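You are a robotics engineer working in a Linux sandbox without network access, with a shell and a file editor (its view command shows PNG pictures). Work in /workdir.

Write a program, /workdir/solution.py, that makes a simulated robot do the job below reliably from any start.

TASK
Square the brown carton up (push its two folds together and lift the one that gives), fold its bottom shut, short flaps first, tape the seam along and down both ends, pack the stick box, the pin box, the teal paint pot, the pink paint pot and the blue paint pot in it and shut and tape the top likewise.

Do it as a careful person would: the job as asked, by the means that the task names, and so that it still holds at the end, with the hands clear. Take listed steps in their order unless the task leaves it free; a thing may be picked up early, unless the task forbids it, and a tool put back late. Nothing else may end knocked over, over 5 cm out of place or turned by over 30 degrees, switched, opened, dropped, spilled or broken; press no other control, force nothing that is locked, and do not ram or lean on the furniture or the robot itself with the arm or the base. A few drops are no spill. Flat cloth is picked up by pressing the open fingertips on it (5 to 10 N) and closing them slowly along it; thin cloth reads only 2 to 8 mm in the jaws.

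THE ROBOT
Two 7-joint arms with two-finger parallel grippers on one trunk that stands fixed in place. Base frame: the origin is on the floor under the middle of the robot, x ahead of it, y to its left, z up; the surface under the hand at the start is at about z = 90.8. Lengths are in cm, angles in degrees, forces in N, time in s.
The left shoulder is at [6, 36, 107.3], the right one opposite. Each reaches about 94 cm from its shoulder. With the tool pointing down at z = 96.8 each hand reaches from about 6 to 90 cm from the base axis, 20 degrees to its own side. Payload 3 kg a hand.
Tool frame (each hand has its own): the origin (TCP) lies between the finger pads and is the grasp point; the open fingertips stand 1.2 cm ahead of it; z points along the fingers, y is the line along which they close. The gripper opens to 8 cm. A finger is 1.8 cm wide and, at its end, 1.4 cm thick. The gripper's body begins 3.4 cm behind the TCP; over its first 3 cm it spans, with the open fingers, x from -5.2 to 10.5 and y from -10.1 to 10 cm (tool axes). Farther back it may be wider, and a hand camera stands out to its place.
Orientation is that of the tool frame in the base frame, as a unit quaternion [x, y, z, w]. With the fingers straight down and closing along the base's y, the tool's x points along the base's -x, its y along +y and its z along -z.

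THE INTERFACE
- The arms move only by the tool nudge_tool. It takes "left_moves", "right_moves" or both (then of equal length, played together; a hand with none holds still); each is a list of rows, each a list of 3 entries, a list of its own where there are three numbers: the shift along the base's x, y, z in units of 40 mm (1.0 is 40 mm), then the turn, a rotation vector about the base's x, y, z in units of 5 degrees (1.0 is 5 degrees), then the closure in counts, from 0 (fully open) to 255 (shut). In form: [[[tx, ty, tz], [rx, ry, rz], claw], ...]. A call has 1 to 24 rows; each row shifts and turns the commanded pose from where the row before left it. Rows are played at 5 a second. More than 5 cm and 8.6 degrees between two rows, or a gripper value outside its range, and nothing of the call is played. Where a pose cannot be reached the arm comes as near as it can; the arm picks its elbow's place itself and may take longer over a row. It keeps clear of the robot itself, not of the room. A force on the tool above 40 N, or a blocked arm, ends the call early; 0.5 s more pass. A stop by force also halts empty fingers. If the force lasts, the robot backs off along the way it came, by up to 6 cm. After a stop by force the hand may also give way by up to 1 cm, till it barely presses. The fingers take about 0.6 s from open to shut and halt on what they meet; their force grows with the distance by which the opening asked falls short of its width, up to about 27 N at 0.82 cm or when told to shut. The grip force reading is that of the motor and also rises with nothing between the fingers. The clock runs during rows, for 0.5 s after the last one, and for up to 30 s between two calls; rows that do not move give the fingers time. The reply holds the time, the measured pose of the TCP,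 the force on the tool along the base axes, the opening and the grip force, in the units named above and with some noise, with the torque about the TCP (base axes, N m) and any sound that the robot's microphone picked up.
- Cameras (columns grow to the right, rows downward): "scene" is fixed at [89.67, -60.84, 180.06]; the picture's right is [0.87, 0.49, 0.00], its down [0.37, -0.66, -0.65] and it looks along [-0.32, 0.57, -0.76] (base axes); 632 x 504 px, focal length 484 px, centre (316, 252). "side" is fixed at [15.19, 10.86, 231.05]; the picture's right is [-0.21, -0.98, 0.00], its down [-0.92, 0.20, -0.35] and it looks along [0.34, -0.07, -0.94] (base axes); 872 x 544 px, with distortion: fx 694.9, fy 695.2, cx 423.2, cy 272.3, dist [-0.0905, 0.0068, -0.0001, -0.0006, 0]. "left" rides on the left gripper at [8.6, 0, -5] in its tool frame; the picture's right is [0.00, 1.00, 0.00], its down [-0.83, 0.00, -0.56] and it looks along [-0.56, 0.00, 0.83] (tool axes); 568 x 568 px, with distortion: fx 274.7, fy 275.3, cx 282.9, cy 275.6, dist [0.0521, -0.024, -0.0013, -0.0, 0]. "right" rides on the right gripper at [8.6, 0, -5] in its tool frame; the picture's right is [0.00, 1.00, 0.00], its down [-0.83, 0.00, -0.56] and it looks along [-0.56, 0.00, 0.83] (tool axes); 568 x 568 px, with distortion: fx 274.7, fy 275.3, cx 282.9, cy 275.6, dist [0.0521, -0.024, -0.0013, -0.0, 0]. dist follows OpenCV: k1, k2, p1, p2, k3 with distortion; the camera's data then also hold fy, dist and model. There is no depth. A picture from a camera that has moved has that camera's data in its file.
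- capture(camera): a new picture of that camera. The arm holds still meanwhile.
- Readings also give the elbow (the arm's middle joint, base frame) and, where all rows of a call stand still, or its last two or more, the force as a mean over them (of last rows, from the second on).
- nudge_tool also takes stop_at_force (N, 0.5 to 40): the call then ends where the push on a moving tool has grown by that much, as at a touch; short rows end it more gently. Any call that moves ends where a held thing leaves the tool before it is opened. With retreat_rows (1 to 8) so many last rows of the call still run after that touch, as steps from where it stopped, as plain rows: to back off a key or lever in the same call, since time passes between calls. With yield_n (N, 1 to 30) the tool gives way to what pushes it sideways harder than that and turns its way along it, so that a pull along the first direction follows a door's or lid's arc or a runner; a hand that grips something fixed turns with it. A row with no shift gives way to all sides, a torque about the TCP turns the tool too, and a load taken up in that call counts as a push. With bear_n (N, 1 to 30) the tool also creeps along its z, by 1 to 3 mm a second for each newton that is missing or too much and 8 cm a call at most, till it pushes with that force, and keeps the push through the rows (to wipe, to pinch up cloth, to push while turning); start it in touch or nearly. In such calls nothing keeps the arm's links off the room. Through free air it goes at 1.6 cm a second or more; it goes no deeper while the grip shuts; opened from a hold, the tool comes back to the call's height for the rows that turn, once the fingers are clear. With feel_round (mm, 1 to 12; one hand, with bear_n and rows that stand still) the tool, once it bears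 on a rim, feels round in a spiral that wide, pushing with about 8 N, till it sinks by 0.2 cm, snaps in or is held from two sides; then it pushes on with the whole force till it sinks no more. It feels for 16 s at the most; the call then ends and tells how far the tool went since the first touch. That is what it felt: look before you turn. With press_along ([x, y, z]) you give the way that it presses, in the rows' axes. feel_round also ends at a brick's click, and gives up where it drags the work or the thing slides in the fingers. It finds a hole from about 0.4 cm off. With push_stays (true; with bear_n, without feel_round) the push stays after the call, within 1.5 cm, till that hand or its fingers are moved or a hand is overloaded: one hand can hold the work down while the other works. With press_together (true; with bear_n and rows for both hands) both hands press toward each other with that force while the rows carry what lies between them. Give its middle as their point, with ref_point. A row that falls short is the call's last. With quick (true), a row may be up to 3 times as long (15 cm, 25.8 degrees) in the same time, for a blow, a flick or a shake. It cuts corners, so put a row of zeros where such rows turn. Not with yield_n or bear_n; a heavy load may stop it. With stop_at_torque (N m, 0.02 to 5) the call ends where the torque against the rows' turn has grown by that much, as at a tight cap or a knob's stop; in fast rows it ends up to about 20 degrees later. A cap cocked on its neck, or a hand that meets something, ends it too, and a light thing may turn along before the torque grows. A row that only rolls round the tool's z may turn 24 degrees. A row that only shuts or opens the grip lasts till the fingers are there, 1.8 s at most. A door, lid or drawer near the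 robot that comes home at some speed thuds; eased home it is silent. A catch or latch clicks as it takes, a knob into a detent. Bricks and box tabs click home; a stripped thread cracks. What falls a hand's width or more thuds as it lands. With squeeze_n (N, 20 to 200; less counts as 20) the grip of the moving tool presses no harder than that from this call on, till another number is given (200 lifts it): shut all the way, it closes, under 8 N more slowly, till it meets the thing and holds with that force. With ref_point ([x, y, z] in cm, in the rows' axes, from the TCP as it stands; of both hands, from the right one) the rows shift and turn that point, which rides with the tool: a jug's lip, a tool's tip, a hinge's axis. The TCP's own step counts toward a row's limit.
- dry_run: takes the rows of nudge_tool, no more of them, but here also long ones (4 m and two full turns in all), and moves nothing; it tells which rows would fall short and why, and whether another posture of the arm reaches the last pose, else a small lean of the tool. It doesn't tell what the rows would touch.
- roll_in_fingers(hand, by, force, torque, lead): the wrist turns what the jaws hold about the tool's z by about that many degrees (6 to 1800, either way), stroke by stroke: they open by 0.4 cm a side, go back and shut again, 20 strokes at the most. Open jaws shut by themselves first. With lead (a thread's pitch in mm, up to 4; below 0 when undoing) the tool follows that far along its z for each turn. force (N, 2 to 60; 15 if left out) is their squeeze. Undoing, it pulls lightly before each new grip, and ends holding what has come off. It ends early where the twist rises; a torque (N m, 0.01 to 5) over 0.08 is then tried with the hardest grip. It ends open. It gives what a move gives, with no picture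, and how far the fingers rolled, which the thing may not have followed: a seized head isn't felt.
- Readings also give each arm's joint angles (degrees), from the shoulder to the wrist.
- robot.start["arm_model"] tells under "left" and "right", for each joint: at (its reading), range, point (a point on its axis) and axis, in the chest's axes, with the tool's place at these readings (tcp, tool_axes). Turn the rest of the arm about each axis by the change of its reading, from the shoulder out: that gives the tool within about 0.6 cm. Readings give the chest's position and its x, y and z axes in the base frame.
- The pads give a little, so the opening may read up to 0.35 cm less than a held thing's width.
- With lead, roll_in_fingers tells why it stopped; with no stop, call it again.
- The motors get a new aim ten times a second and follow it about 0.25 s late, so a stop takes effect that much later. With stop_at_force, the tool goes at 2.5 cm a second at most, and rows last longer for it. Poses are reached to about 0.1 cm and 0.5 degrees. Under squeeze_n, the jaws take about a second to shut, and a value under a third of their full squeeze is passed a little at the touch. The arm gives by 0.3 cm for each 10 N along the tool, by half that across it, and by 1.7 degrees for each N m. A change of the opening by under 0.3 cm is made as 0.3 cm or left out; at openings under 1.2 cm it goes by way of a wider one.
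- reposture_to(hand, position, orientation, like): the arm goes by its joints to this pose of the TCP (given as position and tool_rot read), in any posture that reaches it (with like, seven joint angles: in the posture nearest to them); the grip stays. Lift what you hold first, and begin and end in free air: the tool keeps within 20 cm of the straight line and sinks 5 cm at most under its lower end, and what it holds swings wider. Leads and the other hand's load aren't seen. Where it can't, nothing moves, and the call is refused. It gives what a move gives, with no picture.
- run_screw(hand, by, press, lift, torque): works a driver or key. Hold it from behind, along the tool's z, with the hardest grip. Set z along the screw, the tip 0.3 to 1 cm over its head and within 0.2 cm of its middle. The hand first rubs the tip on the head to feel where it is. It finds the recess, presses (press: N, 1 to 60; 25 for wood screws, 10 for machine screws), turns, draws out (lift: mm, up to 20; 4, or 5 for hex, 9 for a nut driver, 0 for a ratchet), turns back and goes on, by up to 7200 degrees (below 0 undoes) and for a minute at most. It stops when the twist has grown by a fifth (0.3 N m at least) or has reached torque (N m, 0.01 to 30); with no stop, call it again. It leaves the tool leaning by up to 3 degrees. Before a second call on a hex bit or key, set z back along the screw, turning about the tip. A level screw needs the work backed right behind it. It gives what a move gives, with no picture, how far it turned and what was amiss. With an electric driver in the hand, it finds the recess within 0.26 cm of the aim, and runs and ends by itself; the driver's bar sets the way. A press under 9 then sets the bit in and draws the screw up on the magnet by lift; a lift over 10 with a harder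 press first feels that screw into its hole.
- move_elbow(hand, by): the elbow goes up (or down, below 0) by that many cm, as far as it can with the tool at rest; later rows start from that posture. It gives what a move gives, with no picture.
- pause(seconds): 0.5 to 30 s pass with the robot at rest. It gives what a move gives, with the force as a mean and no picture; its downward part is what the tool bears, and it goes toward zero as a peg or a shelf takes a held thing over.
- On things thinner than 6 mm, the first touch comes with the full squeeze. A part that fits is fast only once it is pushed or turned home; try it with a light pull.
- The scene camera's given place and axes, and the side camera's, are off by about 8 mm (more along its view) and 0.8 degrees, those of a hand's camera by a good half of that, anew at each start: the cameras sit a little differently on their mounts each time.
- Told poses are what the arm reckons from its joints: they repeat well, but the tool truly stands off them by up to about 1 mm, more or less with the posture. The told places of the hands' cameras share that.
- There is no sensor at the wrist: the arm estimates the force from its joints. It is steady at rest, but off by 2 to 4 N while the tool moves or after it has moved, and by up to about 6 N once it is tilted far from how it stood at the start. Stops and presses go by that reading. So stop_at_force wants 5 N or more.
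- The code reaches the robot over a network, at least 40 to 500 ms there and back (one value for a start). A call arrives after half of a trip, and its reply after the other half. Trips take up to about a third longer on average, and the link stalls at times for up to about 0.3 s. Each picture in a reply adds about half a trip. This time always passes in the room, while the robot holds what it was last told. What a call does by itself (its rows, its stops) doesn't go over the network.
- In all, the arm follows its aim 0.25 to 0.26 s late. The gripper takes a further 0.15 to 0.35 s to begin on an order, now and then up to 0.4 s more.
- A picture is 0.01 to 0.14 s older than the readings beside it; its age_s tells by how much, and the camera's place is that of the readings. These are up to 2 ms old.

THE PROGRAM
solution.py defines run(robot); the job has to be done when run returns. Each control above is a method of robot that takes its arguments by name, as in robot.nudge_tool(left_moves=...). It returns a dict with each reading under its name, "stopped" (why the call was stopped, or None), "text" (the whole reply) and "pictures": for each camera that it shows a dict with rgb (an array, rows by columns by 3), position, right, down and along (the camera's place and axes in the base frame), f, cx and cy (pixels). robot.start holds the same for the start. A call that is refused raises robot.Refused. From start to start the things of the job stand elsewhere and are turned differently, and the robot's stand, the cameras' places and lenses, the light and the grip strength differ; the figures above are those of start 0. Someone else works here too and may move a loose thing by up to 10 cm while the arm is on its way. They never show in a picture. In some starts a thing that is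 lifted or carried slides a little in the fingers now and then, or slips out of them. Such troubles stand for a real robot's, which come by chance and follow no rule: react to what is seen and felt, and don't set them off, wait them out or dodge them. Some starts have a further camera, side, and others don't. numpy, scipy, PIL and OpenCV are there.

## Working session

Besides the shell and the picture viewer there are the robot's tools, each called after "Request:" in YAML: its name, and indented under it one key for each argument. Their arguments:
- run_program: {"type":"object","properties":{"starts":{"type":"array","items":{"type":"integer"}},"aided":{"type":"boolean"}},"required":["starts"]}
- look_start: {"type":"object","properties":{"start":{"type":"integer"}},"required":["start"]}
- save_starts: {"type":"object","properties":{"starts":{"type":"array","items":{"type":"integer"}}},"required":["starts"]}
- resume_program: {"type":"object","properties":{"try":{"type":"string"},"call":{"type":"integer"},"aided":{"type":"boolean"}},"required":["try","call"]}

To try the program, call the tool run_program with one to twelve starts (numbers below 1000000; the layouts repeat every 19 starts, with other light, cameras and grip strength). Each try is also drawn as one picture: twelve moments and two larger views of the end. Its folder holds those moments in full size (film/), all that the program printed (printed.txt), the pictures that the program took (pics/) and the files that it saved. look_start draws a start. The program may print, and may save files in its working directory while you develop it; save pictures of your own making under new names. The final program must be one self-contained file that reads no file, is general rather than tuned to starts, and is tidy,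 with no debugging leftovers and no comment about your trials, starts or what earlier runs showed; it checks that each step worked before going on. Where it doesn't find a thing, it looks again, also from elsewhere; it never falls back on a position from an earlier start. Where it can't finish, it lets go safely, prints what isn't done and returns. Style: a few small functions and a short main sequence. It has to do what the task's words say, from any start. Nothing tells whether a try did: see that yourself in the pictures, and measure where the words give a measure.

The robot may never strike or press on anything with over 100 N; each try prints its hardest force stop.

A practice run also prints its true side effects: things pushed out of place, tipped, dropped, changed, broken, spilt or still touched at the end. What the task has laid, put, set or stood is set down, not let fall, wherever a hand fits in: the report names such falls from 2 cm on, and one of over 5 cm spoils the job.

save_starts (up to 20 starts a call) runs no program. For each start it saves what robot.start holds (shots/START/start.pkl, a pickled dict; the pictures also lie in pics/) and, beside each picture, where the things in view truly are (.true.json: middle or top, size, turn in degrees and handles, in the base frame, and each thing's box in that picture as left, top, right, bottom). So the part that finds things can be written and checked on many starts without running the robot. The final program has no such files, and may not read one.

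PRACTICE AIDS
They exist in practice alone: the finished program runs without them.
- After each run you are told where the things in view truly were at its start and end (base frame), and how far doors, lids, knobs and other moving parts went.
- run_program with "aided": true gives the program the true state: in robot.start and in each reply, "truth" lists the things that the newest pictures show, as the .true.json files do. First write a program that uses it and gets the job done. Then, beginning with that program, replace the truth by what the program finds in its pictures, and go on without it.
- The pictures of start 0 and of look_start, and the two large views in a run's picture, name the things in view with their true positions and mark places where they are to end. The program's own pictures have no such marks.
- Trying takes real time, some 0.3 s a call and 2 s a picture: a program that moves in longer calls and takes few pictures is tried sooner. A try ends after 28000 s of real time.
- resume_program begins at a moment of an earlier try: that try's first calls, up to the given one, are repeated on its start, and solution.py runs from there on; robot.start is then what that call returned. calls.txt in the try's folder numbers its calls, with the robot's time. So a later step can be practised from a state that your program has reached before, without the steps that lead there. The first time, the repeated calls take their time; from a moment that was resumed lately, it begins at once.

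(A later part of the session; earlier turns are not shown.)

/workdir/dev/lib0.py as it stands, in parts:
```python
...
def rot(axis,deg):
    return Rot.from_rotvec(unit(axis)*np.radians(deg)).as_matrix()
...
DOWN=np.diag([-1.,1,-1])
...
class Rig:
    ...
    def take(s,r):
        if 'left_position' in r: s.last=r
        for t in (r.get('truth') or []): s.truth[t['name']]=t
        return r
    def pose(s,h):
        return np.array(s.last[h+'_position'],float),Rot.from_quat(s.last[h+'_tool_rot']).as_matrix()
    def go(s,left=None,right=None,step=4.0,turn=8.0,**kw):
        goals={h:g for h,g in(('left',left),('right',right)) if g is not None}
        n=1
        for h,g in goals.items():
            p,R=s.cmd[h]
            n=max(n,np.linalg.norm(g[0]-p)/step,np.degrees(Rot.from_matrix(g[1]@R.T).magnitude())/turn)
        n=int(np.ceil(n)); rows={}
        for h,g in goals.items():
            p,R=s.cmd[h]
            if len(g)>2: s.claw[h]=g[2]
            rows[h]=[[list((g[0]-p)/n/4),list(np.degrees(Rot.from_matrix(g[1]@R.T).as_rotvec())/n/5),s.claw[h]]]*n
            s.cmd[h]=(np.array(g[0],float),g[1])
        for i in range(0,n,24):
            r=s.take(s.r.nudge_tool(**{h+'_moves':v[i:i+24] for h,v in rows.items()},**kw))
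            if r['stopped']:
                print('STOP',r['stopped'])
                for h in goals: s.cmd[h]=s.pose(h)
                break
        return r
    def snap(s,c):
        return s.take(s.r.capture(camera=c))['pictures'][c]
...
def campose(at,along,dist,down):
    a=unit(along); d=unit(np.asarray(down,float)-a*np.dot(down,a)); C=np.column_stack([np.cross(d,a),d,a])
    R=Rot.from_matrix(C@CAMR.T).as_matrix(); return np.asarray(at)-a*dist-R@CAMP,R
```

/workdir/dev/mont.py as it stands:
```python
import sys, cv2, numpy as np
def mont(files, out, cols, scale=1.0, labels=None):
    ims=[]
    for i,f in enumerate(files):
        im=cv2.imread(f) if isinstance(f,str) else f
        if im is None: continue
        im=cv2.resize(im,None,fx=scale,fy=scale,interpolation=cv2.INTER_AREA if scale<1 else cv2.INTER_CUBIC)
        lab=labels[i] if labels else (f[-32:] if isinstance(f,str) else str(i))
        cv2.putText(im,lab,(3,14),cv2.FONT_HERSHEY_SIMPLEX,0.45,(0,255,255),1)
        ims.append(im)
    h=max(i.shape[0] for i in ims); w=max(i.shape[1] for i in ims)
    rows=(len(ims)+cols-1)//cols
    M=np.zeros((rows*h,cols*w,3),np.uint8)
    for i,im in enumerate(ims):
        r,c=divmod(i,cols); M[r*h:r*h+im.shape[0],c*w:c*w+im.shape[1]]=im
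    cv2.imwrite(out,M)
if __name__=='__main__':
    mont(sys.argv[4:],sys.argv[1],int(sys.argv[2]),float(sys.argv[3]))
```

View /workdir/view/a.png

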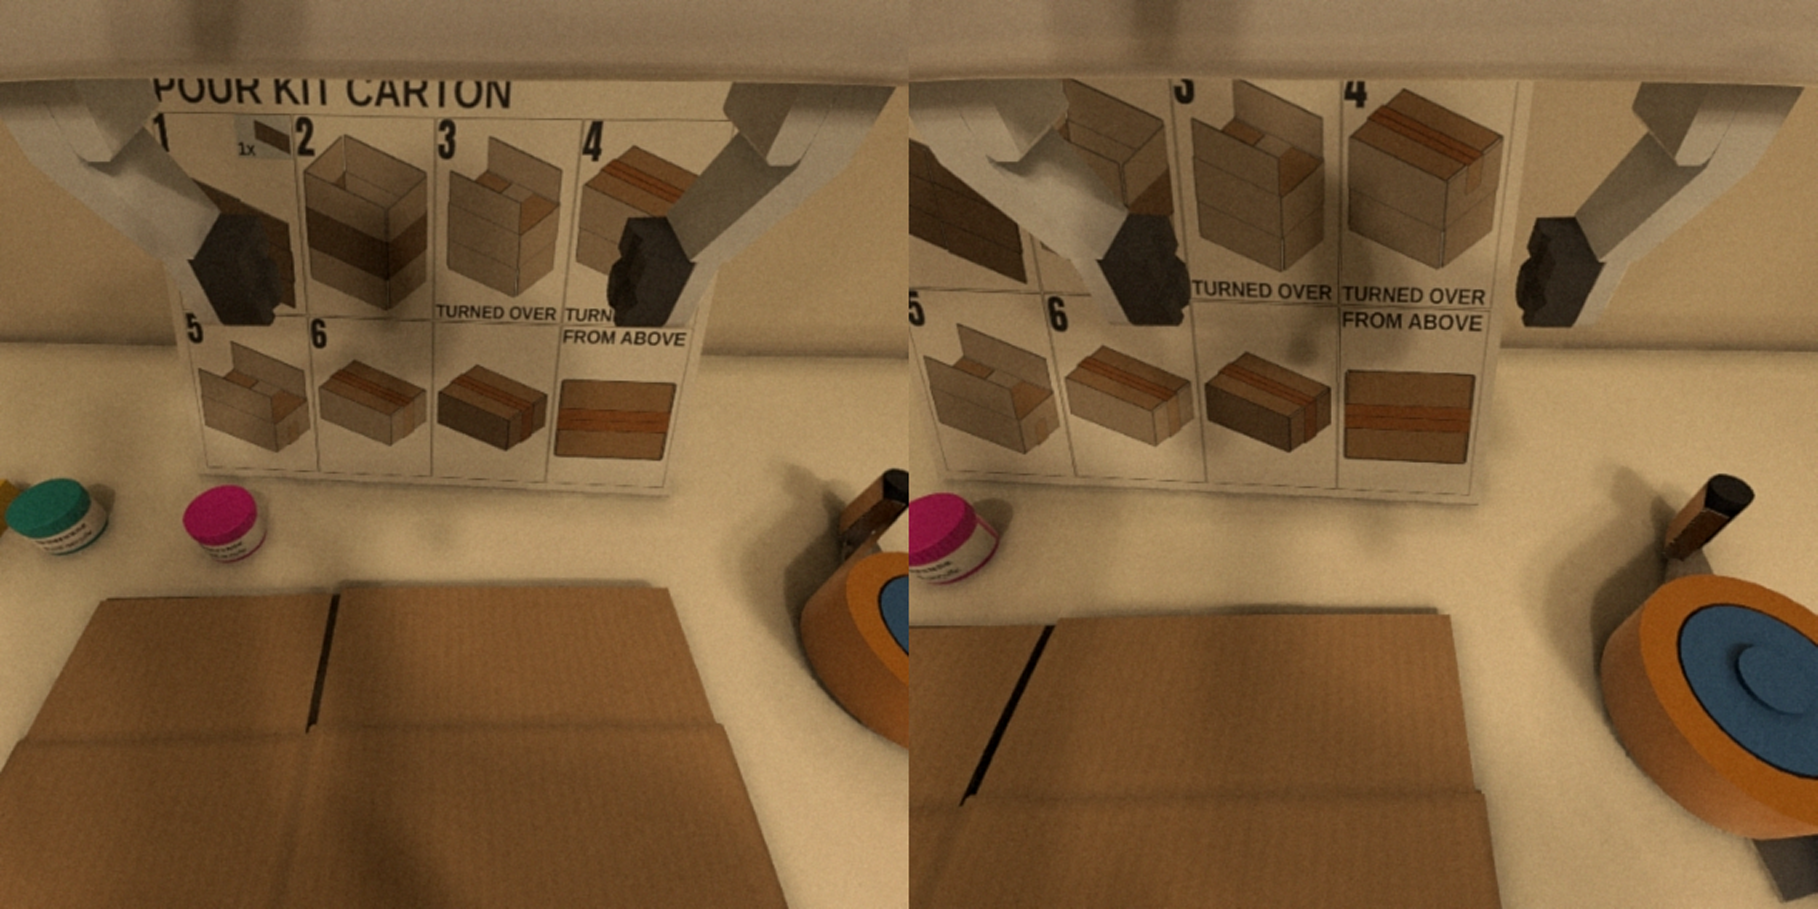

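```bash
cd /workdir; python3 - <<'E'
s=open('dev/lib0.py').read()
s=s.replace("""            if r['stopped']:
                print('STOP',r['stopped'])
""","""            short=[v for k,v in r.items() if 'reach' in k]
            if r['stopped'] or short:
                print('STOP',r['stopped'],short)
""")
s+='''
def show(g,h,tag=''):
    r=g.last; print(tag,h[0],'t',r['time'],'p',r[h+'_position'],'err',np.round(g.pose(h)[0]-g.cmd[h][0],2),'F',r[h+'_contact_force'],'T',r[h+'_torque'],'w',r[h+'_gripper_width'],r[h+'_gripper_force'],'q',[int(a) for a in r[h+'_joint angles']])
'''
open('dev/lib0.py','w').write(s)
E
cat > dev/t.py <<'E'
def run(robot):
    g=Rig(robot)
    def v(*a):
        g.go(right=campose(*a)); g.snap('right'); show(g,'right')
    v([72,-48,95],[0,0,-1],24,[1,0,0])
    g.go(right=(np.array([76,-48,112.]),rot(Z,90)@DOWN))
    v([86,-48,95],[0.3,0.2,-1],20,[0,1,0])
    v([88,-50,95],[0.4,0.8,-1],16,[0,1,0])
    v([88,-50,95],[0.3,1.2,-1],20,[0,1,0])
    g.go(right=(np.array([76,-48,112.]),rot(Z,90)@DOWN))
    g.go(right=(np.array([76,-48,112.]),DOWN))
    g.go(right=(np.array([76,-48,112.]),rot(Z,-90)@DOWN))
    v([88,-50,95],[0.4,-0.8,-1],17,[0,-1,0])
    v([88,-50,95],[0.4,-0.2,-1],16,[0,-1,0])
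    g.go(right=(np.array([60,-60,112.]),DOWN,255))
    g.go(right=(np.array([58,-60,95.]),DOWN,255)); show(g,'right')
    g.go(right=(np.array([58,-60,92.]),DOWN,255),step=0.3,stop_at_force=8); print(g.last['text'])
    for i in range(3):
        g.go(right=(g.cmd['right'][0]-0.15*Z,DOWN)); show(g,'right','dn')
    for i in range(3):
        g.go(right=(g.cmd['right'][0],DOWN)); show(g,'right','zero')
    for i in range(3):
        g.go(right=(g.cmd['right'][0]+0.2*X,DOWN)); show(g,'right','x')
    g.go(left=(g.cmd['left'][0]+2*Z,DOWN)); show(g,'right','leftmove')
    g.go(right=(g.cmd['right'][0]+3*Z,DOWN)); show(g,'right','up')
E
cat dev/lib0.py dev/t.py > solution.py
```

```text
(no output)
```

Request:
run_program:
  starts: [6]

```text
start 6: the program ran to its end; ended at 43 s after 30 calls; force stops 0; side effects: none; picture: runs/003_start6/film.png
truly, at the start (base frame, cm): brown carton middle [71.6, -4.2, 92.2], turned -90.0 degrees; stick box middle [86.7, 21.0, 93.4], turned 1.0 degrees; brown carton inside top [67.1, -4.2, 100.8], turned -90.0 degrees; pin box middle [69.1, 33.3, 93.8], turned -5.0 degrees; teal paint pot middle [91.1, 13.1, 94.0], turned -58.0 degrees; pink paint pot middle [90.3, 0.0, 94.0], turned -87.0 degrees; blue paint pot middle [55.0, -49.4, 94.0], turned 129.0 degrees; brown carton right bottom flap middle [62.6, -24.7, 92.5], turned to -0.0 degrees (shut 90.0, open 0.0); brown carton back bottom flap middle [62.2, -21.2, 93.2], turned to 0.0 degrees (shut 90.0, open 0.0); brown carton right wall middle [71.6, -24.8, 92.5], turned to 2.0 degrees (shut 90.0, open 0.0); brown carton back wall middle [71.6, -21.2, 93.2], turned to 178.0 degrees (shut 90.0, open 0.0); brown carton right top flap middle [80.6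, -24.7, 92.5], turned to -0.0 degrees (shut 90.0, open 0.0); brown carton back top flap middle [80.9, -21.2, 93.2], turned to 0.0 degrees (shut 90.0, open 0.0); blue tape gun middle [76.9, -47.7, 94.9], turned 8.0 degrees; brown carton front bottom flap middle [62.2, -4.2, 92.2], turned to 0.0 degrees (shut 90.0, open 0.0); brown carton left bottom flap middle [62.6, -0.7, 92.9], turned to 0.0 degrees (shut 90.0, open 0.0)
truly, at the end (base frame, cm): brown carton middle [71.6, -4.2, 92.2], turned -90.0 degrees; stick box middle [86.7, 21.0, 93.4], turned 1.0 degrees; brown carton inside top [67.1, -4.2, 100.8], turned -90.0 degrees; pin box middle [69.1, 33.3, 93.8], turned -5.0 degrees; teal paint pot middle [91.1, 13.1, 94.0], turned -58.0 degrees; pink paint pot middle [90.3, 0.0, 94.0], turned -87.0 degrees; blue paint pot middle [55.0, -49.4, 94.0], turned 129.0 degrees; blue tape gun middle [76.9, -47.7, 94.9], turned 8.0 degrees; side cupboard drawer middle [72.5, -52.8, 76.2], slid to 0.0 (shut 0.0, open 40.0); grey wiping cloth middle [75.9, -83.9, 92.1], its own corners [[61.9, -99.2, 92.1], [90.0, -98.0, 92.1], [89.3, -69.6, 92.1], [61.2, -70.8, 92.1]], 100% lying open; brown carton right bottom flap middle [62.6, -24.7, 92.5], turned to -0.0 degrees (shut 90.0, open 0.0); brown carton right wall middle [71.6, -24.8, 92.5], turned to 2.0 degrees (shut 90.0, open 0.0); brown carton back bottom flap middle [62.2, -21.2, 93.2], turned to 0.0 degrees (shut 90.0, open 0.0); brown carton back wall middle [71.6, -21.2, 93.2], turned to 178.0 degrees (shut 90.0, open 0.0); brown carton right top flap middle [80.6, -24.7, 92.5], turned to -0.0 degrees (shut 90.0, open 0.0); brown carton left bottom flap middle [62.6, -0.7, 92.9], turned to 0.0 degrees (shut 90.0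, open 0.0)
truly, parts that move: brown carton right bottom flap turns from 90 (shut) to 0 (open) degrees: -0 at the start, -0 to -0 on the way, -0 at the end; brown carton back bottom flap turns from 90 (shut) to 0 (open) degrees: 0 at the start, 0 to 0 on the way, 0 at the end; brown carton right wall turns from 90 (shut) to 0 (open) degrees: 2 at the start, 2 to 2 on the way, 2 at the end; brown carton back wall turns from 90 (shut) to 0 (open) degrees: 178 at the start, 178 to 178 on the way, 178 at the end; brown carton right top flap turns from 90 (shut) to 0 (open) degrees: -0 at the start, -0 to -0 on the way, -0 at the end; brown carton back top flap turns from 90 (shut) to 0 (open) degrees: 0 at the start, 0 to 0 on the way, 0 at the end; brown carton front bottom flap turns from 90 (shut) to 0 (open) degrees: 0 at the start, 0 to 0 on the way, 0 at the end; brown carton left bottom flap turns from 90 (shut) to 0 (open) degrees: 0 at the start, 0 to 0 on the way, 0 at the end
79, 121.77]
left_tool_rot: [0.0, 1.0, -0.001, 0.0]
left_contact_force: [1.0, -1.2, 0.6]
left_torque: [0.09, 0.15, -0.24]
left_gripper_width: 8.0
left_gripper_force: 0.0
left_joint angles: [2.8, -9.7, 4.8, 108.0, 0.9, 81.7, 7.4]
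left_elbow: [8.7, 35.2, 139.78]
right_position: [57.8, -60.08, 93.23]
right_tool_rot: [0.001, 1.0, 0.001, -0.002]
right_contact_force: [0.7, -1.6, 0.2]
right_torque: [0.07, 0.01, -0.06]
right_gripper_width: 0.0
right_gripper_force: 21.9
right_joint angles: [-32.0, 14.5, 7.3, 121.6, -2.6, 44.3, -23.0]
right_elbow: [20.0, -43.49, 135.8]
right joints allow a turn about the tool's z of: [150.0, -220.0]
chest position: [-0.01, 0.02, 107.31]
chest axes: [[1.0, 0.0, 0.0], [0.0, 1.0, 0.0], [0.0, 0.0, 1.0]]
stopped in row 9 (right hand): the force on the tool changed by as much as was asked; the commanded pose now lies on the row's line, as far along as the tool got
dn r t 32.7 p [57.8, -60.08, 93.22] err [0.   0.   0.14] F [-0.8, -1.0, 4.4] T [0.07, -0.03, -0.03] w 0.0 22.0 q [-32, 14, 7, 121, -2, 44, -23]
dn r t 33.7 p [57.8, -60.08, 93.22] err [0.   0.   0.29] F [-0.9, -1.3, 6.0] T [0.14, 0.06, -0.04] w 0.0 21.4 q [-32, 14, 7, 121, -2, 43, -23]
dn r t 34.6 p [57.8, -60.08, 93.22] err [0.   0.   0.44] F [-2.3, -0.4, 10.2] T [0.13, 0.06, -0.07] w 0.0 21.6 q [-32, 14, 7, 121, -2, 43, -23]
zero r t 35.7 p [57.8, -60.08, 93.22] err [0.   0.   0.44] F [-2.4, -0.6, 9.9] T [0.17, 0.06, -0.05] w 0.0 21.8 q [-32, 14, 7, 121, -2, 43, -23]
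zero r t 36.6 p [57.8, -60.08, 93.22] err [0.   0.   0.44] F [-2.5, -0.5, 10.2] T [0.15, 0.06, 0.0] w 0.0 21.4 q [-32, 14, 7, 121, -2, 43, -23]
zero r t 37.6 p [57.8, -60.08, 93.22] err [0.   0.   0.44] F [-2.4, -0.4, 10.0] T [0.13, 0.06, -0.04] w 0.0 21.6 q [-32, 14, 7, 121, -2, 43, -23]
x r t 38.6 p [57.82, -60.08, 93.22] err [-0.18  0.    0.44] F [-7.2, -0.2, 10.2] T [0.06, 0.0, -0.05] w 0.0 22.1 q [-32, 14, 7, 121, -2, 44, -23]
x r t 39.5 p [57.99, -60.1, 93.21] err [-0.21 -0.02  0.43] F [-9.0, 0.7, 11.4] T [-0.08, 0.08, 0.12] w 0.0 21.8 q [-31, 14, 7, 121, -2, 44, -22]
x r t 40.5 p [58.26, -60.14, 93.23] err [-0.14 -0.06  0.45] F [-8.6, -0.3, 10.1] T [-0.01, 0.08, -0.14] w 0.0 22.0 q [-31, 15, 7, 120, -2, 44, -22]
leftmove r t 41.7 p [58.28, -60.14, 93.23] err [-0.12 -0.06  0.45] F [-8.2, -0.4, 9.7] T [-0.04, 0.05, -0.1] w 0.0 21.6 q [-31, 15, 7, 120, -2, 44, -22]
up r t 43.0 p [58.37, -60.11, 95.78] err [-0.03 -0.03  0.  ] F [0.0, -0.8, -0.8] T [-0.03, -0.18, 0.09] w 0.0 21.9 q [-31, 12, 7, 119, -2, 47, -23]
```

```bash
cd /workdir; head -12 runs/003_start6/printed.txt; python3 dev/mont.py view/a.png 3 1.1 $(ls runs/003_start6/pics/*_right.png | tail -n +2)
```

```text
STOP None ['row 6 (row 6: the arm is stretched; short by 2.8 cm and 4.0 degrees)']
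 r t 2.4 p [71.39, -43.58, 111.46] err [0. 0. 0.] F [1.2, 0.7, -0.8] T [-0.05, -0.08, 0.04] w 8.0 0.1 q [-4, 54, -2, 25, -1, 125, -7]
 r t 7.7 p [82.57, -45.92, 106.29] err [-0.08 -0.07  0.14] F [0.7, 0.8, -0.8] T [-0.21, -0.1, 0.05] w 8.0 0.1 q [-4, 33, 2, 78, -29, 54, -75]
 r t 9.7 p [84.85, -50.65, 102.73] err [-0.1   0.09  0.11] F [0.4, -0.7, -0.8] T [-0.19, -0.13, -0.01] w 8.0 0.1 q [-23, 39, 16, 75, -4, 45, -100]
 r t 11.2 p [84.82, -55.5, 105.17] err [-0.17 -0.    0.13] F [1.6, -0.2, -0.9] T [-0.06, 0.28, 0.04] w 8.0 0.0 q [-28, 50, 21, 51, 2, 68, -109]
 r t 21.6 p [84.52, -48.75, 103.41] err [-0.13 -0.08  0.04] F [0.3, -1.2, -1.2] T [-0.12, -0.19, -0.01] w 8.0 0.1 q [-3, 36, -8, 78, 8, 43, 76]
 r t 23.7 p [84.99, -53.06, 102.19] err [-0.15 -0.11  0.04] F [1.5, -1.8, -1.7] T [0.19, 0.07, -0.03] w 8.0 0.1 q [-21, 46, 6, 61, 28, 62, 56]
 r t 29.2 p [57.78, -60.09, 95.05] err [-0.22 -0.09  0.05] F [2.1, -0.8, -0.3] T [-0.06, 0.24, 0.04] w 0.0 21.7 q [-29, 12, 4, 121, -1, 46, -24]
STOP stopped in row 9 (right hand): the force on the tool changed by as much as was asked; the commanded pose now lies on the row's line, as far along as the tool got []
time: 31.7
left_position: [56.3, 28.79, 121.77]
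left_tool_rot: [0.0, 1.0, -0.001, 0.0]
```

View /workdir/view/a.png

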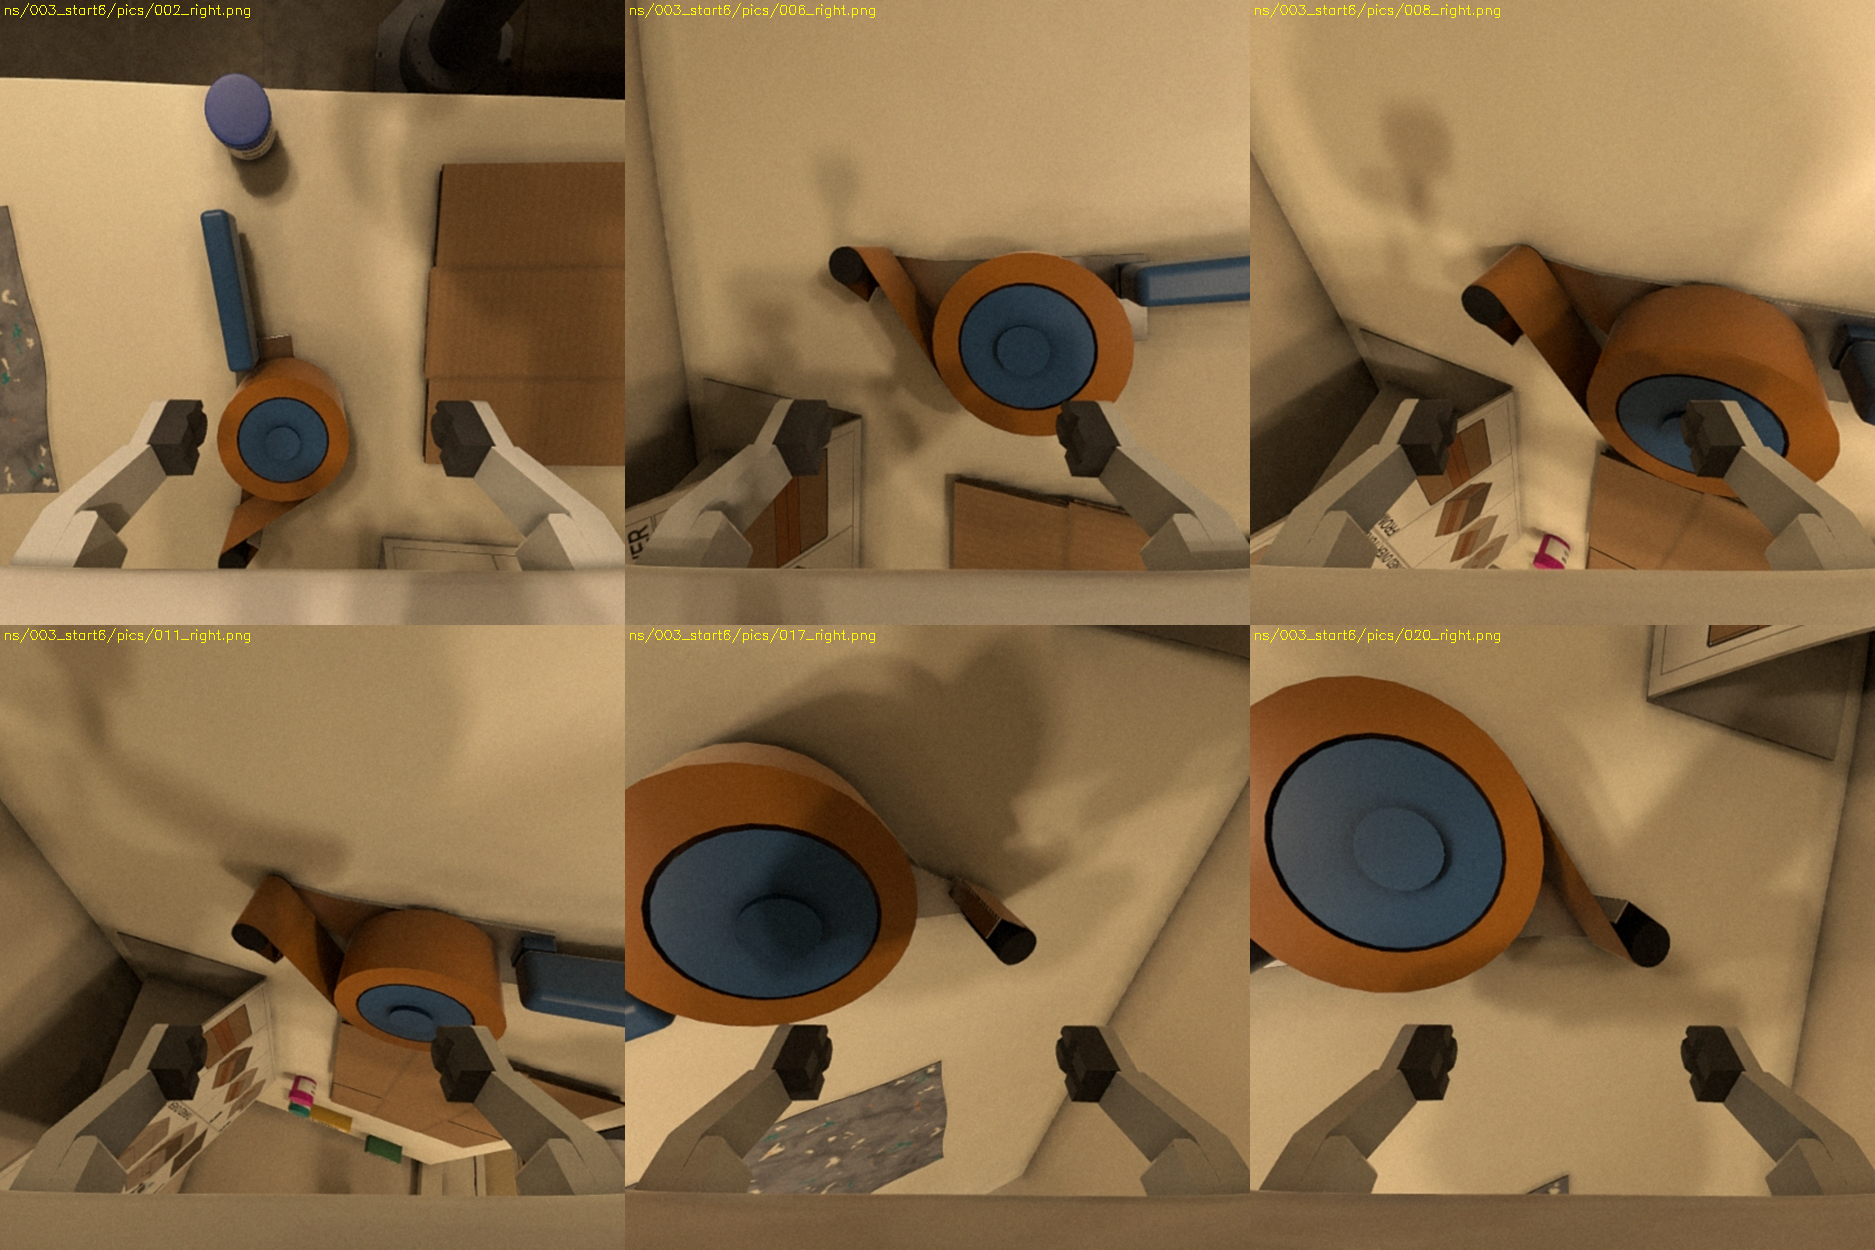

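```bash
cd /workdir; cat > dev/crop.py <<'E'
import sys,cv2,numpy as np
sys.path.insert(0,'/workdir/dev')
from mont import mont
def crop(f,cx,cy,r,size=480,gamma=1.0,grid=True):
    im=cv2.imread(f); k=size/(2*r)
    M=np.array([[k,0,-(cx-r)*k],[0,k,-(cy-r)*k]])
    o=cv2.warpAffine(im,M,(size,size),flags=cv2.INTER_CUBIC)
    o=(255*(o/255.)**gamma).astype(np.uint8)
    if grid:
        st=10 if r<45 else 20 if r<100 else 50
        for x in range((cx-r)//st*st+st,cx+r,st):
            u=int((x-cx+r)*k); cv2.line(o,(u,size-8),(u,size),(0,255,0),1); cv2.putText(o,str(x),(u-12,size-10),0,0.38,(0,255,0),1)
        for y in range((cy-r)//st*st+st,cy+r,st):
            u=int((y-cy+r)*k); cv2.line(o,(0,u),(8,u),(0,255,0),1); cv2.putText(o,str(y),(10,u+4),0,0.38,(0,255,0),1)
    return o
E
python3 - <<'E'
import sys; sys.path.insert(0,'dev')
from crop import *
d='runs/003_start6/pics/'
mont([crop(d+'006_right.png',220,255,45,gamma=.6),crop(d+'008_right.png',240,270,55,gamma=.6),crop(d+'017_right.png',330,265,50,gamma=.6),crop(d+'020_right.png',340,270,50,gamma=.6)],'view/a.png',4)
E
```

```text
(no output)
```

View /workdir/view/a.png

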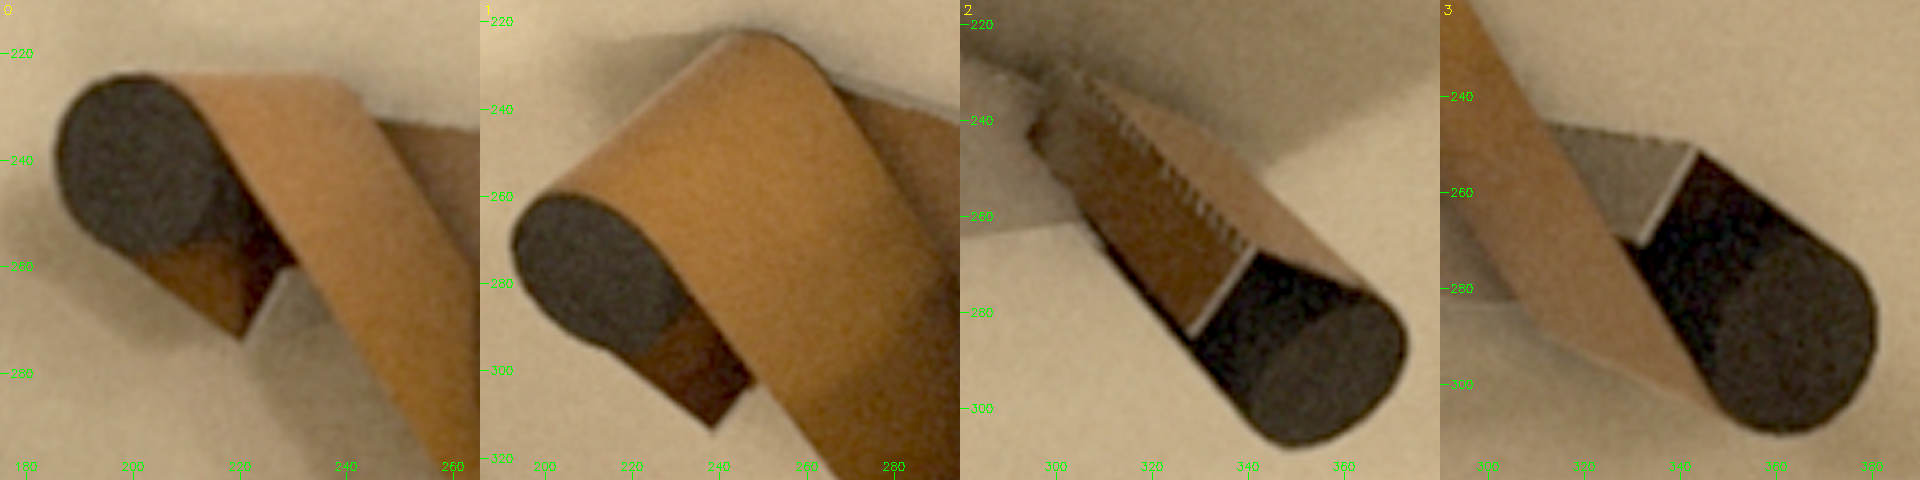

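```bash
cd /workdir; cat > dev/cam.py <<'E'
import json,cv2,numpy as np,sys
sys.path.insert(0,'/workdir/dev')
from mont import mont
from crop import crop
def load(f):
    f=f.replace('.png',''); p=json.load(open(f+'.json')); p['rgb']=cv2.imread(f+'.png')[:,:,::-1].copy(); return p
def KD(p):
    return np.array([[p['f'],0,p['cx']],[0,p.get('fy',p['f']),p['cy']],[0,0,1]]),np.array(p.get('dist',np.zeros(5)),float)
def axes(p): return np.array([p['right'],p['down'],p['along']],float)
def proj(p,P):
    P=np.asarray(P,float); c=(P-np.array(p['position']))@axes(p).T
    x,y=c[...,0]/c[...,2],c[...,1]/c[...,2]; K,(k1,k2,p1,p2,k3)=KD(p); r=x*x+y*y; s=1+k1*r+k2*r*r
    u=np.stack([K[0,0]*(x*s+2*p1*x*y+p2*(r+2*x*x))+K[0,2],K[1,1]*(y*s+p1*(r+2*y*y)+2*p2*x*y)+K[1,2]],-1)
    return np.where(((c[...,2]>0)&(r<2.6))[...,None],u,-1e4)
def ray(p,uv):
    K,D=KD(p); n=cv2.undistortPoints(np.array([[uv]],float),K,D)[0,0]; d=np.array([*n,1])@axes(p); return d/np.linalg.norm(d)
def onz(p,uv,z):
    d=ray(p,uv); o=np.array(p['position']); return o+d*(z-o[2])/d[2]
def tri(obs):
    A=0;b=0
    for p,uv in obs:
        d=ray(p,uv); M=np.eye(3)-np.outer(d,d); A=A+M; b=b+M@np.array(p['position'])
    P=np.linalg.solve(A,b); return P,[np.round(np.linalg.norm(proj(p,P)-uv),1) for p,uv in obs]
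def rect(p,o,ex,ey,xr,yr,k=20,grid=2):
    xs=np.arange(xr[0],xr[1],1/k); ys=np.arange(yr[1],yr[0],-1/k)
    P=np.array(o)+xs[None,:,None]*np.array(ex)+ys[:,None,None]*np.array(ey)
    u=proj(p,P).astype(np.float32); im=cv2.remap(p['rgb'][:,:,::-1].copy(),u[...,0],u[...,1],cv2.INTER_CUBIC)
    if grid:
        for x in range(int(np.ceil(xr[0]/grid))*grid,int(xr[1]),grid):
            cv2.putText(im,str(x),(int((x-xr[0])*k)-8,im.shape[0]-4),0,0.35,(0,255,0),1)
            for y in range(int(np.ceil(yr[0]/grid))*grid,int(yr[1]),grid):
                cv2.circle(im,(int((x-xr[0])*k),int((yr[1]-y)*k)),1,(0,255,0),-1); cv2.putText(im,str(y),(2,int((yr[1]-y)*k)+4),0,0.35,(0,255,0),1)
    return im
E
python3 - <<'E'
import sys; sys.path.insert(0,'dev')
from cam import *
from lib0 import *
d='runs/003_start6/pics/'
P={n:load(d+n+'_right') for n in('002','006','008','011','017','020')}
R=rot(Z,8); o=np.array([67.9,-50.7,94.9])
def T(*obs):
    p,e=tri([(P[n],uv) for n,uv in obs]); print(np.round(R.T@(p-o),2),e)
T(('006',(200.5,241)),('008',(212,277)),('017',(357,293)),('020',(365,291)))
T(('006',(220.5,274)),('008',(238.5,314)),('017',(341.5,267)),('020',(343,250.5)))
T(('017',(328,285)),('020',(331.5,271)),('006',(229,260.5)))
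mont([rect(P[n],o+[0,0,dz],R[:,0],R[:,1],(-9,27),(-6,12),25) for n,dz in(('002',1.6),('002',2.4),('006',2.4),('020',2.4),('006',-2.8),('002',-2.8))],'view/a.png',2)
E
```

```text
[23.39 -3.24  2.42] [np.float64(4.1), np.float64(5.6), np.float64(4.5), np.float64(5.8)]
[22.29 -0.79  2.39] [np.float64(3.8), np.float64(4.3), np.float64(5.2), np.float64(4.3)]
[21.49 -1.69  2.51] [np.float64(3.1), np.float64(3.2), np.float64(5.0)]
```

View /workdir/view/a.png

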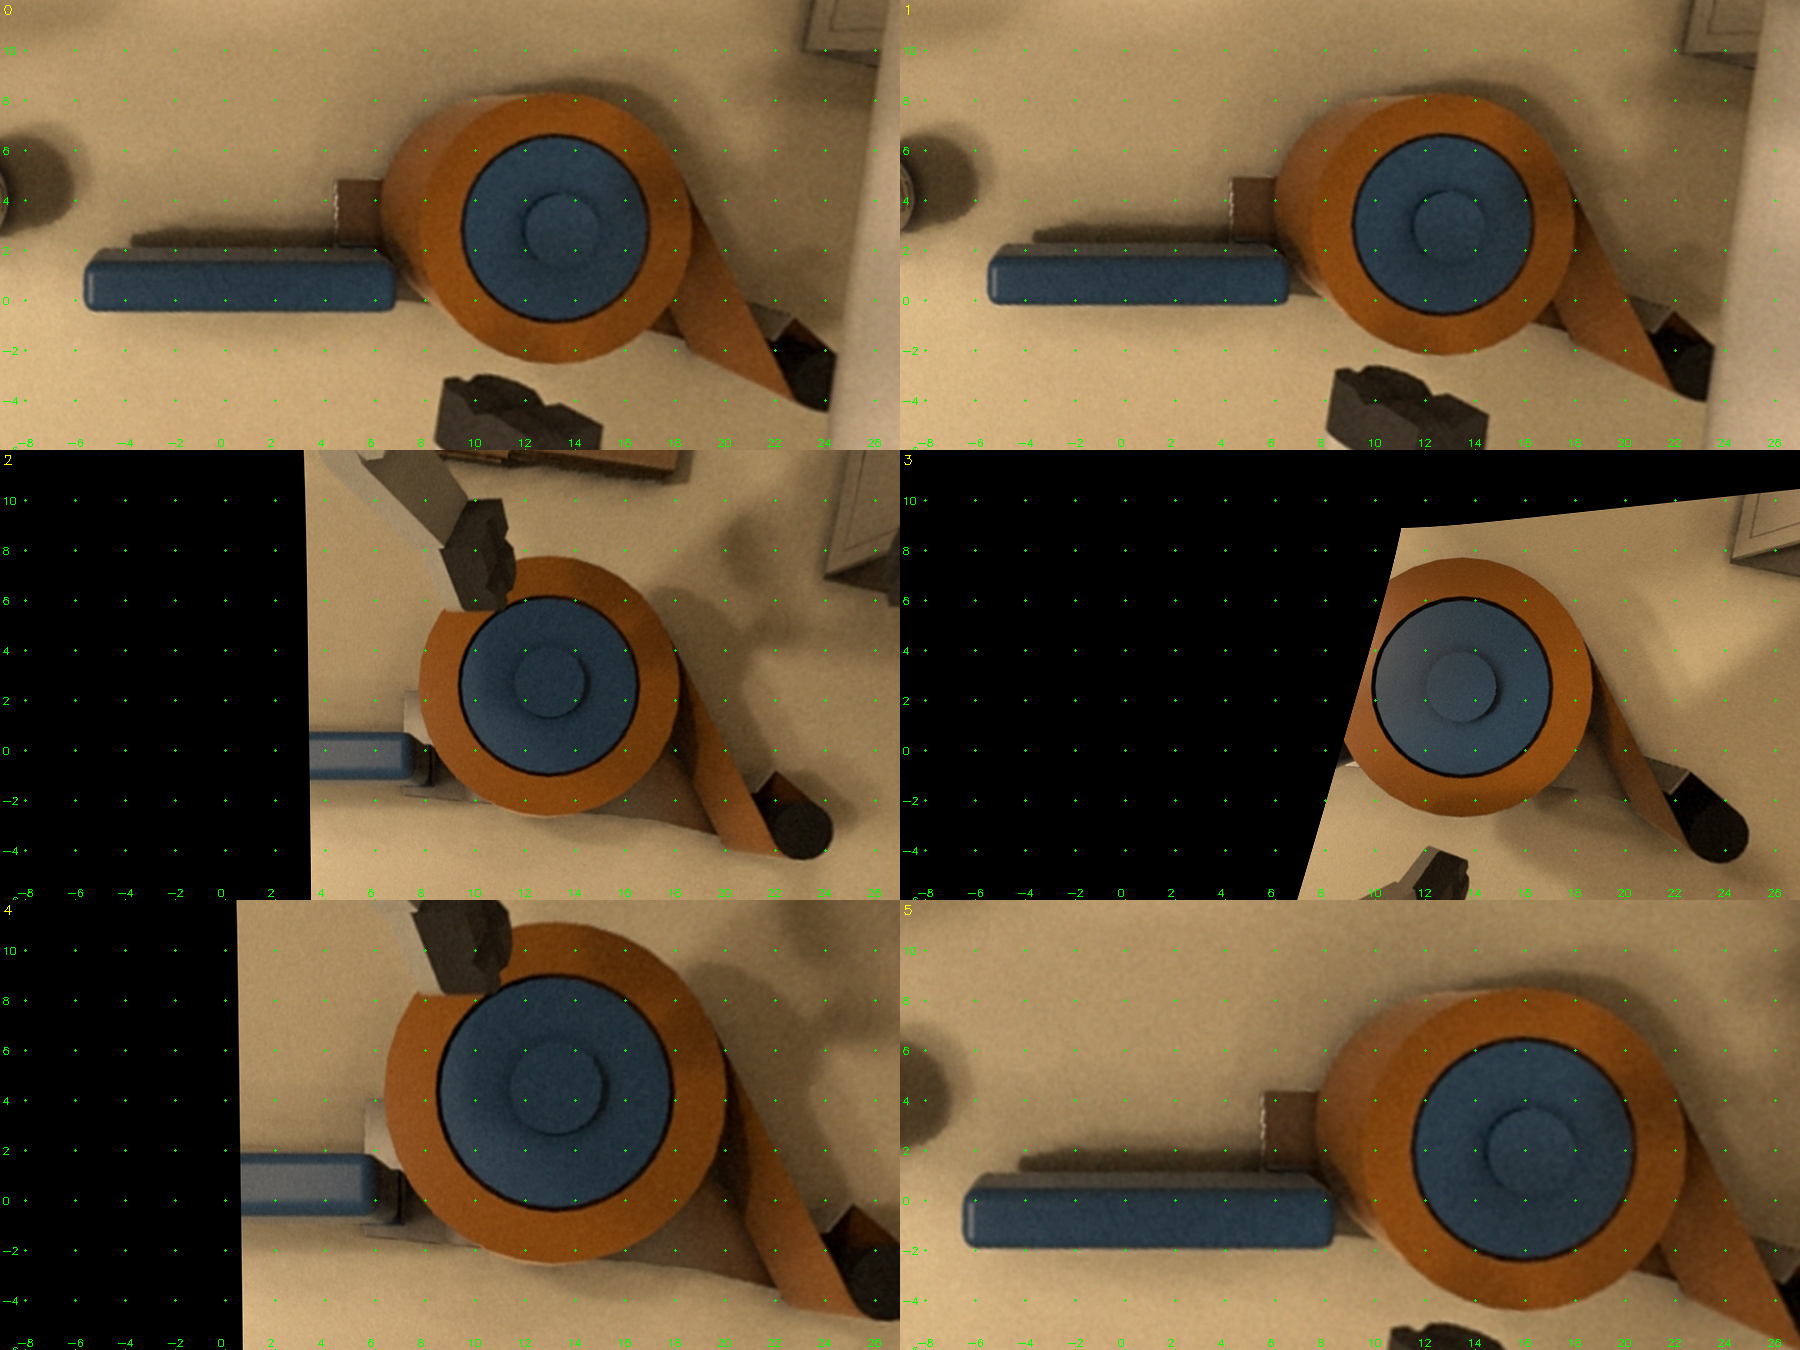

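```bash
cd /workdir
cat >> dev/lib0.py <<'E'
def tr(g,tag='',cam=None):
    if cam: g.snap(cam)
    T=g.fresh
    s=' '.join('%s=%.0f'%(''.join(w[0] for w in t['name'].split()[2:]),t['now']) for t in sorted(T,key=lambda t:t['name'].split()[::-1]) if 'now' in t and 'carton' in t['name'])
    c=[(t['centre'],t['yaw'],t['tilt']) for t in T if t['name']=='brown carton']
    print(tag,'|',s,c,'FL',g.last['left_contact_force'],'FR',g.last['right_contact_force'])
E
sed -i "s/        for t in (r.get('truth') or \[\]): s.truth\[t\['name'\]\]=t/        if 'truth' in r: s.fresh=r['truth']\n&/" dev/lib0.py
cat > dev/t.py <<'E'
def run(robot):
    g=Rig(robot)
    A=np.array
    g.go(left=(A([60,15,112.]),DOWN,255),right=(A([60,-20,112.]),rot(Z,90)@DOWN,255))
    g.go(right=campose([60,15,120],[0,1,-0.1],35,[0,0,1])); g.snap('right'); show(g,'right'); show(g,'left')
    g.go(left=(A([60,15,112.]),rot(Z,-90)@DOWN)); g.snap('right'); show(g,'left')
    g.go(left=(A([60,5,122.]),rot(X,-80)@rot(Z,-90)@DOWN)); g.snap('right'); show(g,'left')
    RL=rot(X,-40)@rot(Z,-90)@DOWN; RR=rot(X,20)@rot(Z,90)@DOWN
    g.go(left=(A([71.6,11,105.]),RL),right=(A([71.6,-36,105.]),RR))
    g.go(left=(A([71.6,10.5,93.8]),RL),right=(A([71.6,-35.5,93.7]),RR),step=2); show(g,'left'); show(g,'right')
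    tr(g,'at','side'); g.snap('scene'); g.snap('left'); g.snap('right')
E
cat dev/lib0.py dev/t.py > solution.py
```

```text
(no output)
```

Request:
run_program:
  starts: [6]
  aided: true

```text
start 6: the program ran to its end; ended at 19 s after 13 calls; force stops 1, the hardest at 40 N; side effects: none; picture: runs/004_start6/film.png
truly, at the start (base frame, cm): brown carton middle [71.6, -4.2, 92.2], turned -90.0 degrees; stick box middle [86.7, 21.0, 93.4], turned 1.0 degrees; brown carton inside top [67.1, -4.2, 100.8], turned -90.0 degrees; pin box middle [69.1, 33.3, 93.8], turned -5.0 degrees; teal paint pot middle [91.1, 13.1, 94.0], turned -58.0 degrees; pink paint pot middle [90.3, 0.0, 94.0], turned -87.0 degrees; blue paint pot middle [55.0, -49.4, 94.0], turned 129.0 degrees; brown carton right bottom flap middle [62.6, -24.7, 92.5], turned to -0.0 degrees (shut 90.0, open 0.0); brown carton back bottom flap middle [62.2, -21.2, 93.2], turned to 0.0 degrees (shut 90.0, open 0.0); brown carton right wall middle [71.6, -24.8, 92.5], turned to 2.0 degrees (shut 90.0, open 0.0); brown carton back wall middle [71.6, -21.2, 93.2], turned to 178.0 degrees (shut 90.0, open 0.0); brown carton right top flap middle [80.6, -24.7, 92.5], turned to -0.0 degrees (shut 90.0, open 0.0); brown carton back top flap middle [80.9, -21.2, 93.2], turned to 0.0 degrees (shut 90.0, open 0.0); blue tape gun middle [76.9, -47.7, 94.9], turned 8.0 degrees; brown carton front bottom flap middle [62.2, -4.2, 92.2], turned to 0.0 degrees (shut 90.0, open 0.0); brown carton left bottom flap middle [62.6, -0.7, 92.9], turned to 0.0 degrees (shut 90.0, open 0.0)
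truly, at the end (base frame, cm): brown carton middle [71.6, -4.2, 92.2], turned -90.0 degrees; stick box middle [86.7, 21.0, 93.4], turned 1.0 degrees; brown carton inside top [67.1, -4.2, 100.8], turned -90.0 degrees; pin box middle [69.1, 33.3, 93.8], turned -5.0 degrees; teal paint pot middle [91.1, 13.1, 94.0], turned -58.0 degrees; pink paint pot middle [90.3, 0.0, 94.0], turned -87.0 degrees; blue paint pot middle [55.0, -49.4, 94.0], turned 129.0 degrees; brown carton right wall middle [71.6, -24.8, 92.5], turned to 2.0 degrees (shut 90.0, open 0.0); brown carton left wall middle [71.6, -0.7, 92.9], turned to 2.0 degrees (shut 90.0, open 0.0); blue tape gun middle [76.9, -47.7, 94.9], turned 8.0 degrees; brown carton right bottom flap middle [62.6, -24.7, 92.5], turned to -0.0 degrees (shut 90.0, open 0.0); brown carton right top flap middle [80.6, -24.7, 92.5], turned to -0.0 degrees (shut 90.0, open 0.0); brown carton back wall middle [71.6, -21.2, 93.2], turned to 178.0 degrees (shut 90.0, open 0.0); brown carton left top flap middle [80.6, -0.7, 92.9], turned to 0.0 degrees (shut 90.0, open 0.0); brown carton left bottom flap middle [62.6, -0.7, 92.9], turned to 0.0 degrees (shut 90.0, open 0.0); brown carton back bottom flap middle [62.2, -21.2, 93.2], turned to 0.0 degrees (shut 90.0, open 0.0)
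truly, parts that move: brown carton right bottom flap turns from 90 (shut) to 0 (open) degrees: -0 at the start, -0 to -0 on the way, -0 at the end; brown carton back bottom flap turns from 90 (shut) to 0 (open) degrees: 0 at the start, 0 to 0 on the way, 0 at the end; brown carton right wall turns from 90 (shut) to 0 (open) degrees: 2 at the start, 2 to 2 on the way, 2 at the end; brown carton back wall turns from 90 (shut) to 0 (open) degrees: 178 at the start, 178 to 178 on the way, 178 at the end; brown carton right top flap turns from 90 (shut) to 0 (open) degrees: -0 at the start, -0 to -0 on the way, -0 at the end; brown carton back top flap turns from 90 (shut) to 0 (open) degrees: 0 at the start, 0 to 0 on the way, 0 at the end; brown carton front bottom flap turns from 90 (shut) to 0 (open) degrees: 0 at the start, 0 to 0 on the way, 0 at the end; brown carton left bottom flap turns from 90 (shut) to 0 (open) degrees: 0 at the start, 0 to 0 on the way, 0 at the end
 r t 5.4 p [60.02, -10.48, 126.88] err [ 0.02 -0.01  0.01] F [1.7, -1.8, -2.3] T [0.2, -0.08, -0.21] w 0.0 22.3 q [9, -2, 3, 102, 51, 74, -90]
 l t 5.4 p [60.03, 15.01, 111.91] err [ 0.03  0.01 -0.09] F [0.9, -0.8, -0.6] T [0.13, 0.03, -0.31] w 0.0 21.9 q [9, 3, 12, 106, 0, 69, 21]
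 l t 8.9 p [60.04, 14.99, 111.93] err [ 0.04 -0.01 -0.07] F [-0.1, -0.7, -0.8] T [0.16, 0.04, -0.22] w 0.0 21.9 q [7, 4, 14, 106, 0, 69, -68]
 l t 12.1 p [60.01, 5.01, 121.96] err [ 0.01  0.01 -0.04] F [1.2, 0.3, 2.5] T [-0.11, 0.12, -0.38] w 0.0 21.3 q [2, 1, 11, 114, 86, 73, -114]
STOP stopped in row 6 (left hand): the force on the tool passed its limit at 40 N (the readings are from after the stop); the commanded pose is now the measured one []
 l t 17.3 p [71.66, 10.6, 94.35] err [0. 0. 0.] F [-0.4, 0.5, 3.7] T [-0.01, 0.5, -0.24] w 0.99 0.0 q [7, 32, 7, 96, 47, 50, -106]
 r t 17.3 p [71.51, -35.56, 94.2] err [0. 0. 0.] F [1.4, 0.1, -2.5] T [0.09, 0.04, -0.02] w 0.0 22.1 q [0, 27, -4, 100, 26, 57, -109]
at | bbf=0 lbf=0 rbf=-0 ltf=0 rtf=-0 bw=178 lw=2 rw=2 [([71.6, -4.2, 92.2], -90.0, 0)] FL [-0.4, 0.5, 3.7] FR [1.4, 0.1, -2.5]
```

```bash
cd /workdir; ls runs/004_start6/pics/*.png | tail -8 | xargs -n1 basename | xargs; python3 - <<'E'
import sys,glob; sys.path.insert(0,'dev')
from cam import *
from lib0 import *
fs=sorted(glob.glob('runs/004_start6/pics/*.png'))[4:]
P=[load(f) for f in fs]
ims=[rect(P[0],[60,15,112],-X,Z,(-14,14),(-3,27),20),rect(P[1],[60,15,112],X,Z,(-14,14),(-3,27),20)]+[f for f in fs[2:6]]
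mont(ims,'view/a.png',3,0.8)
E
```

```text
000_side.png 004_right.png 006_right.png 009_right.png 013_side.png 014_scene.png 015_left.png 016_right.png
```

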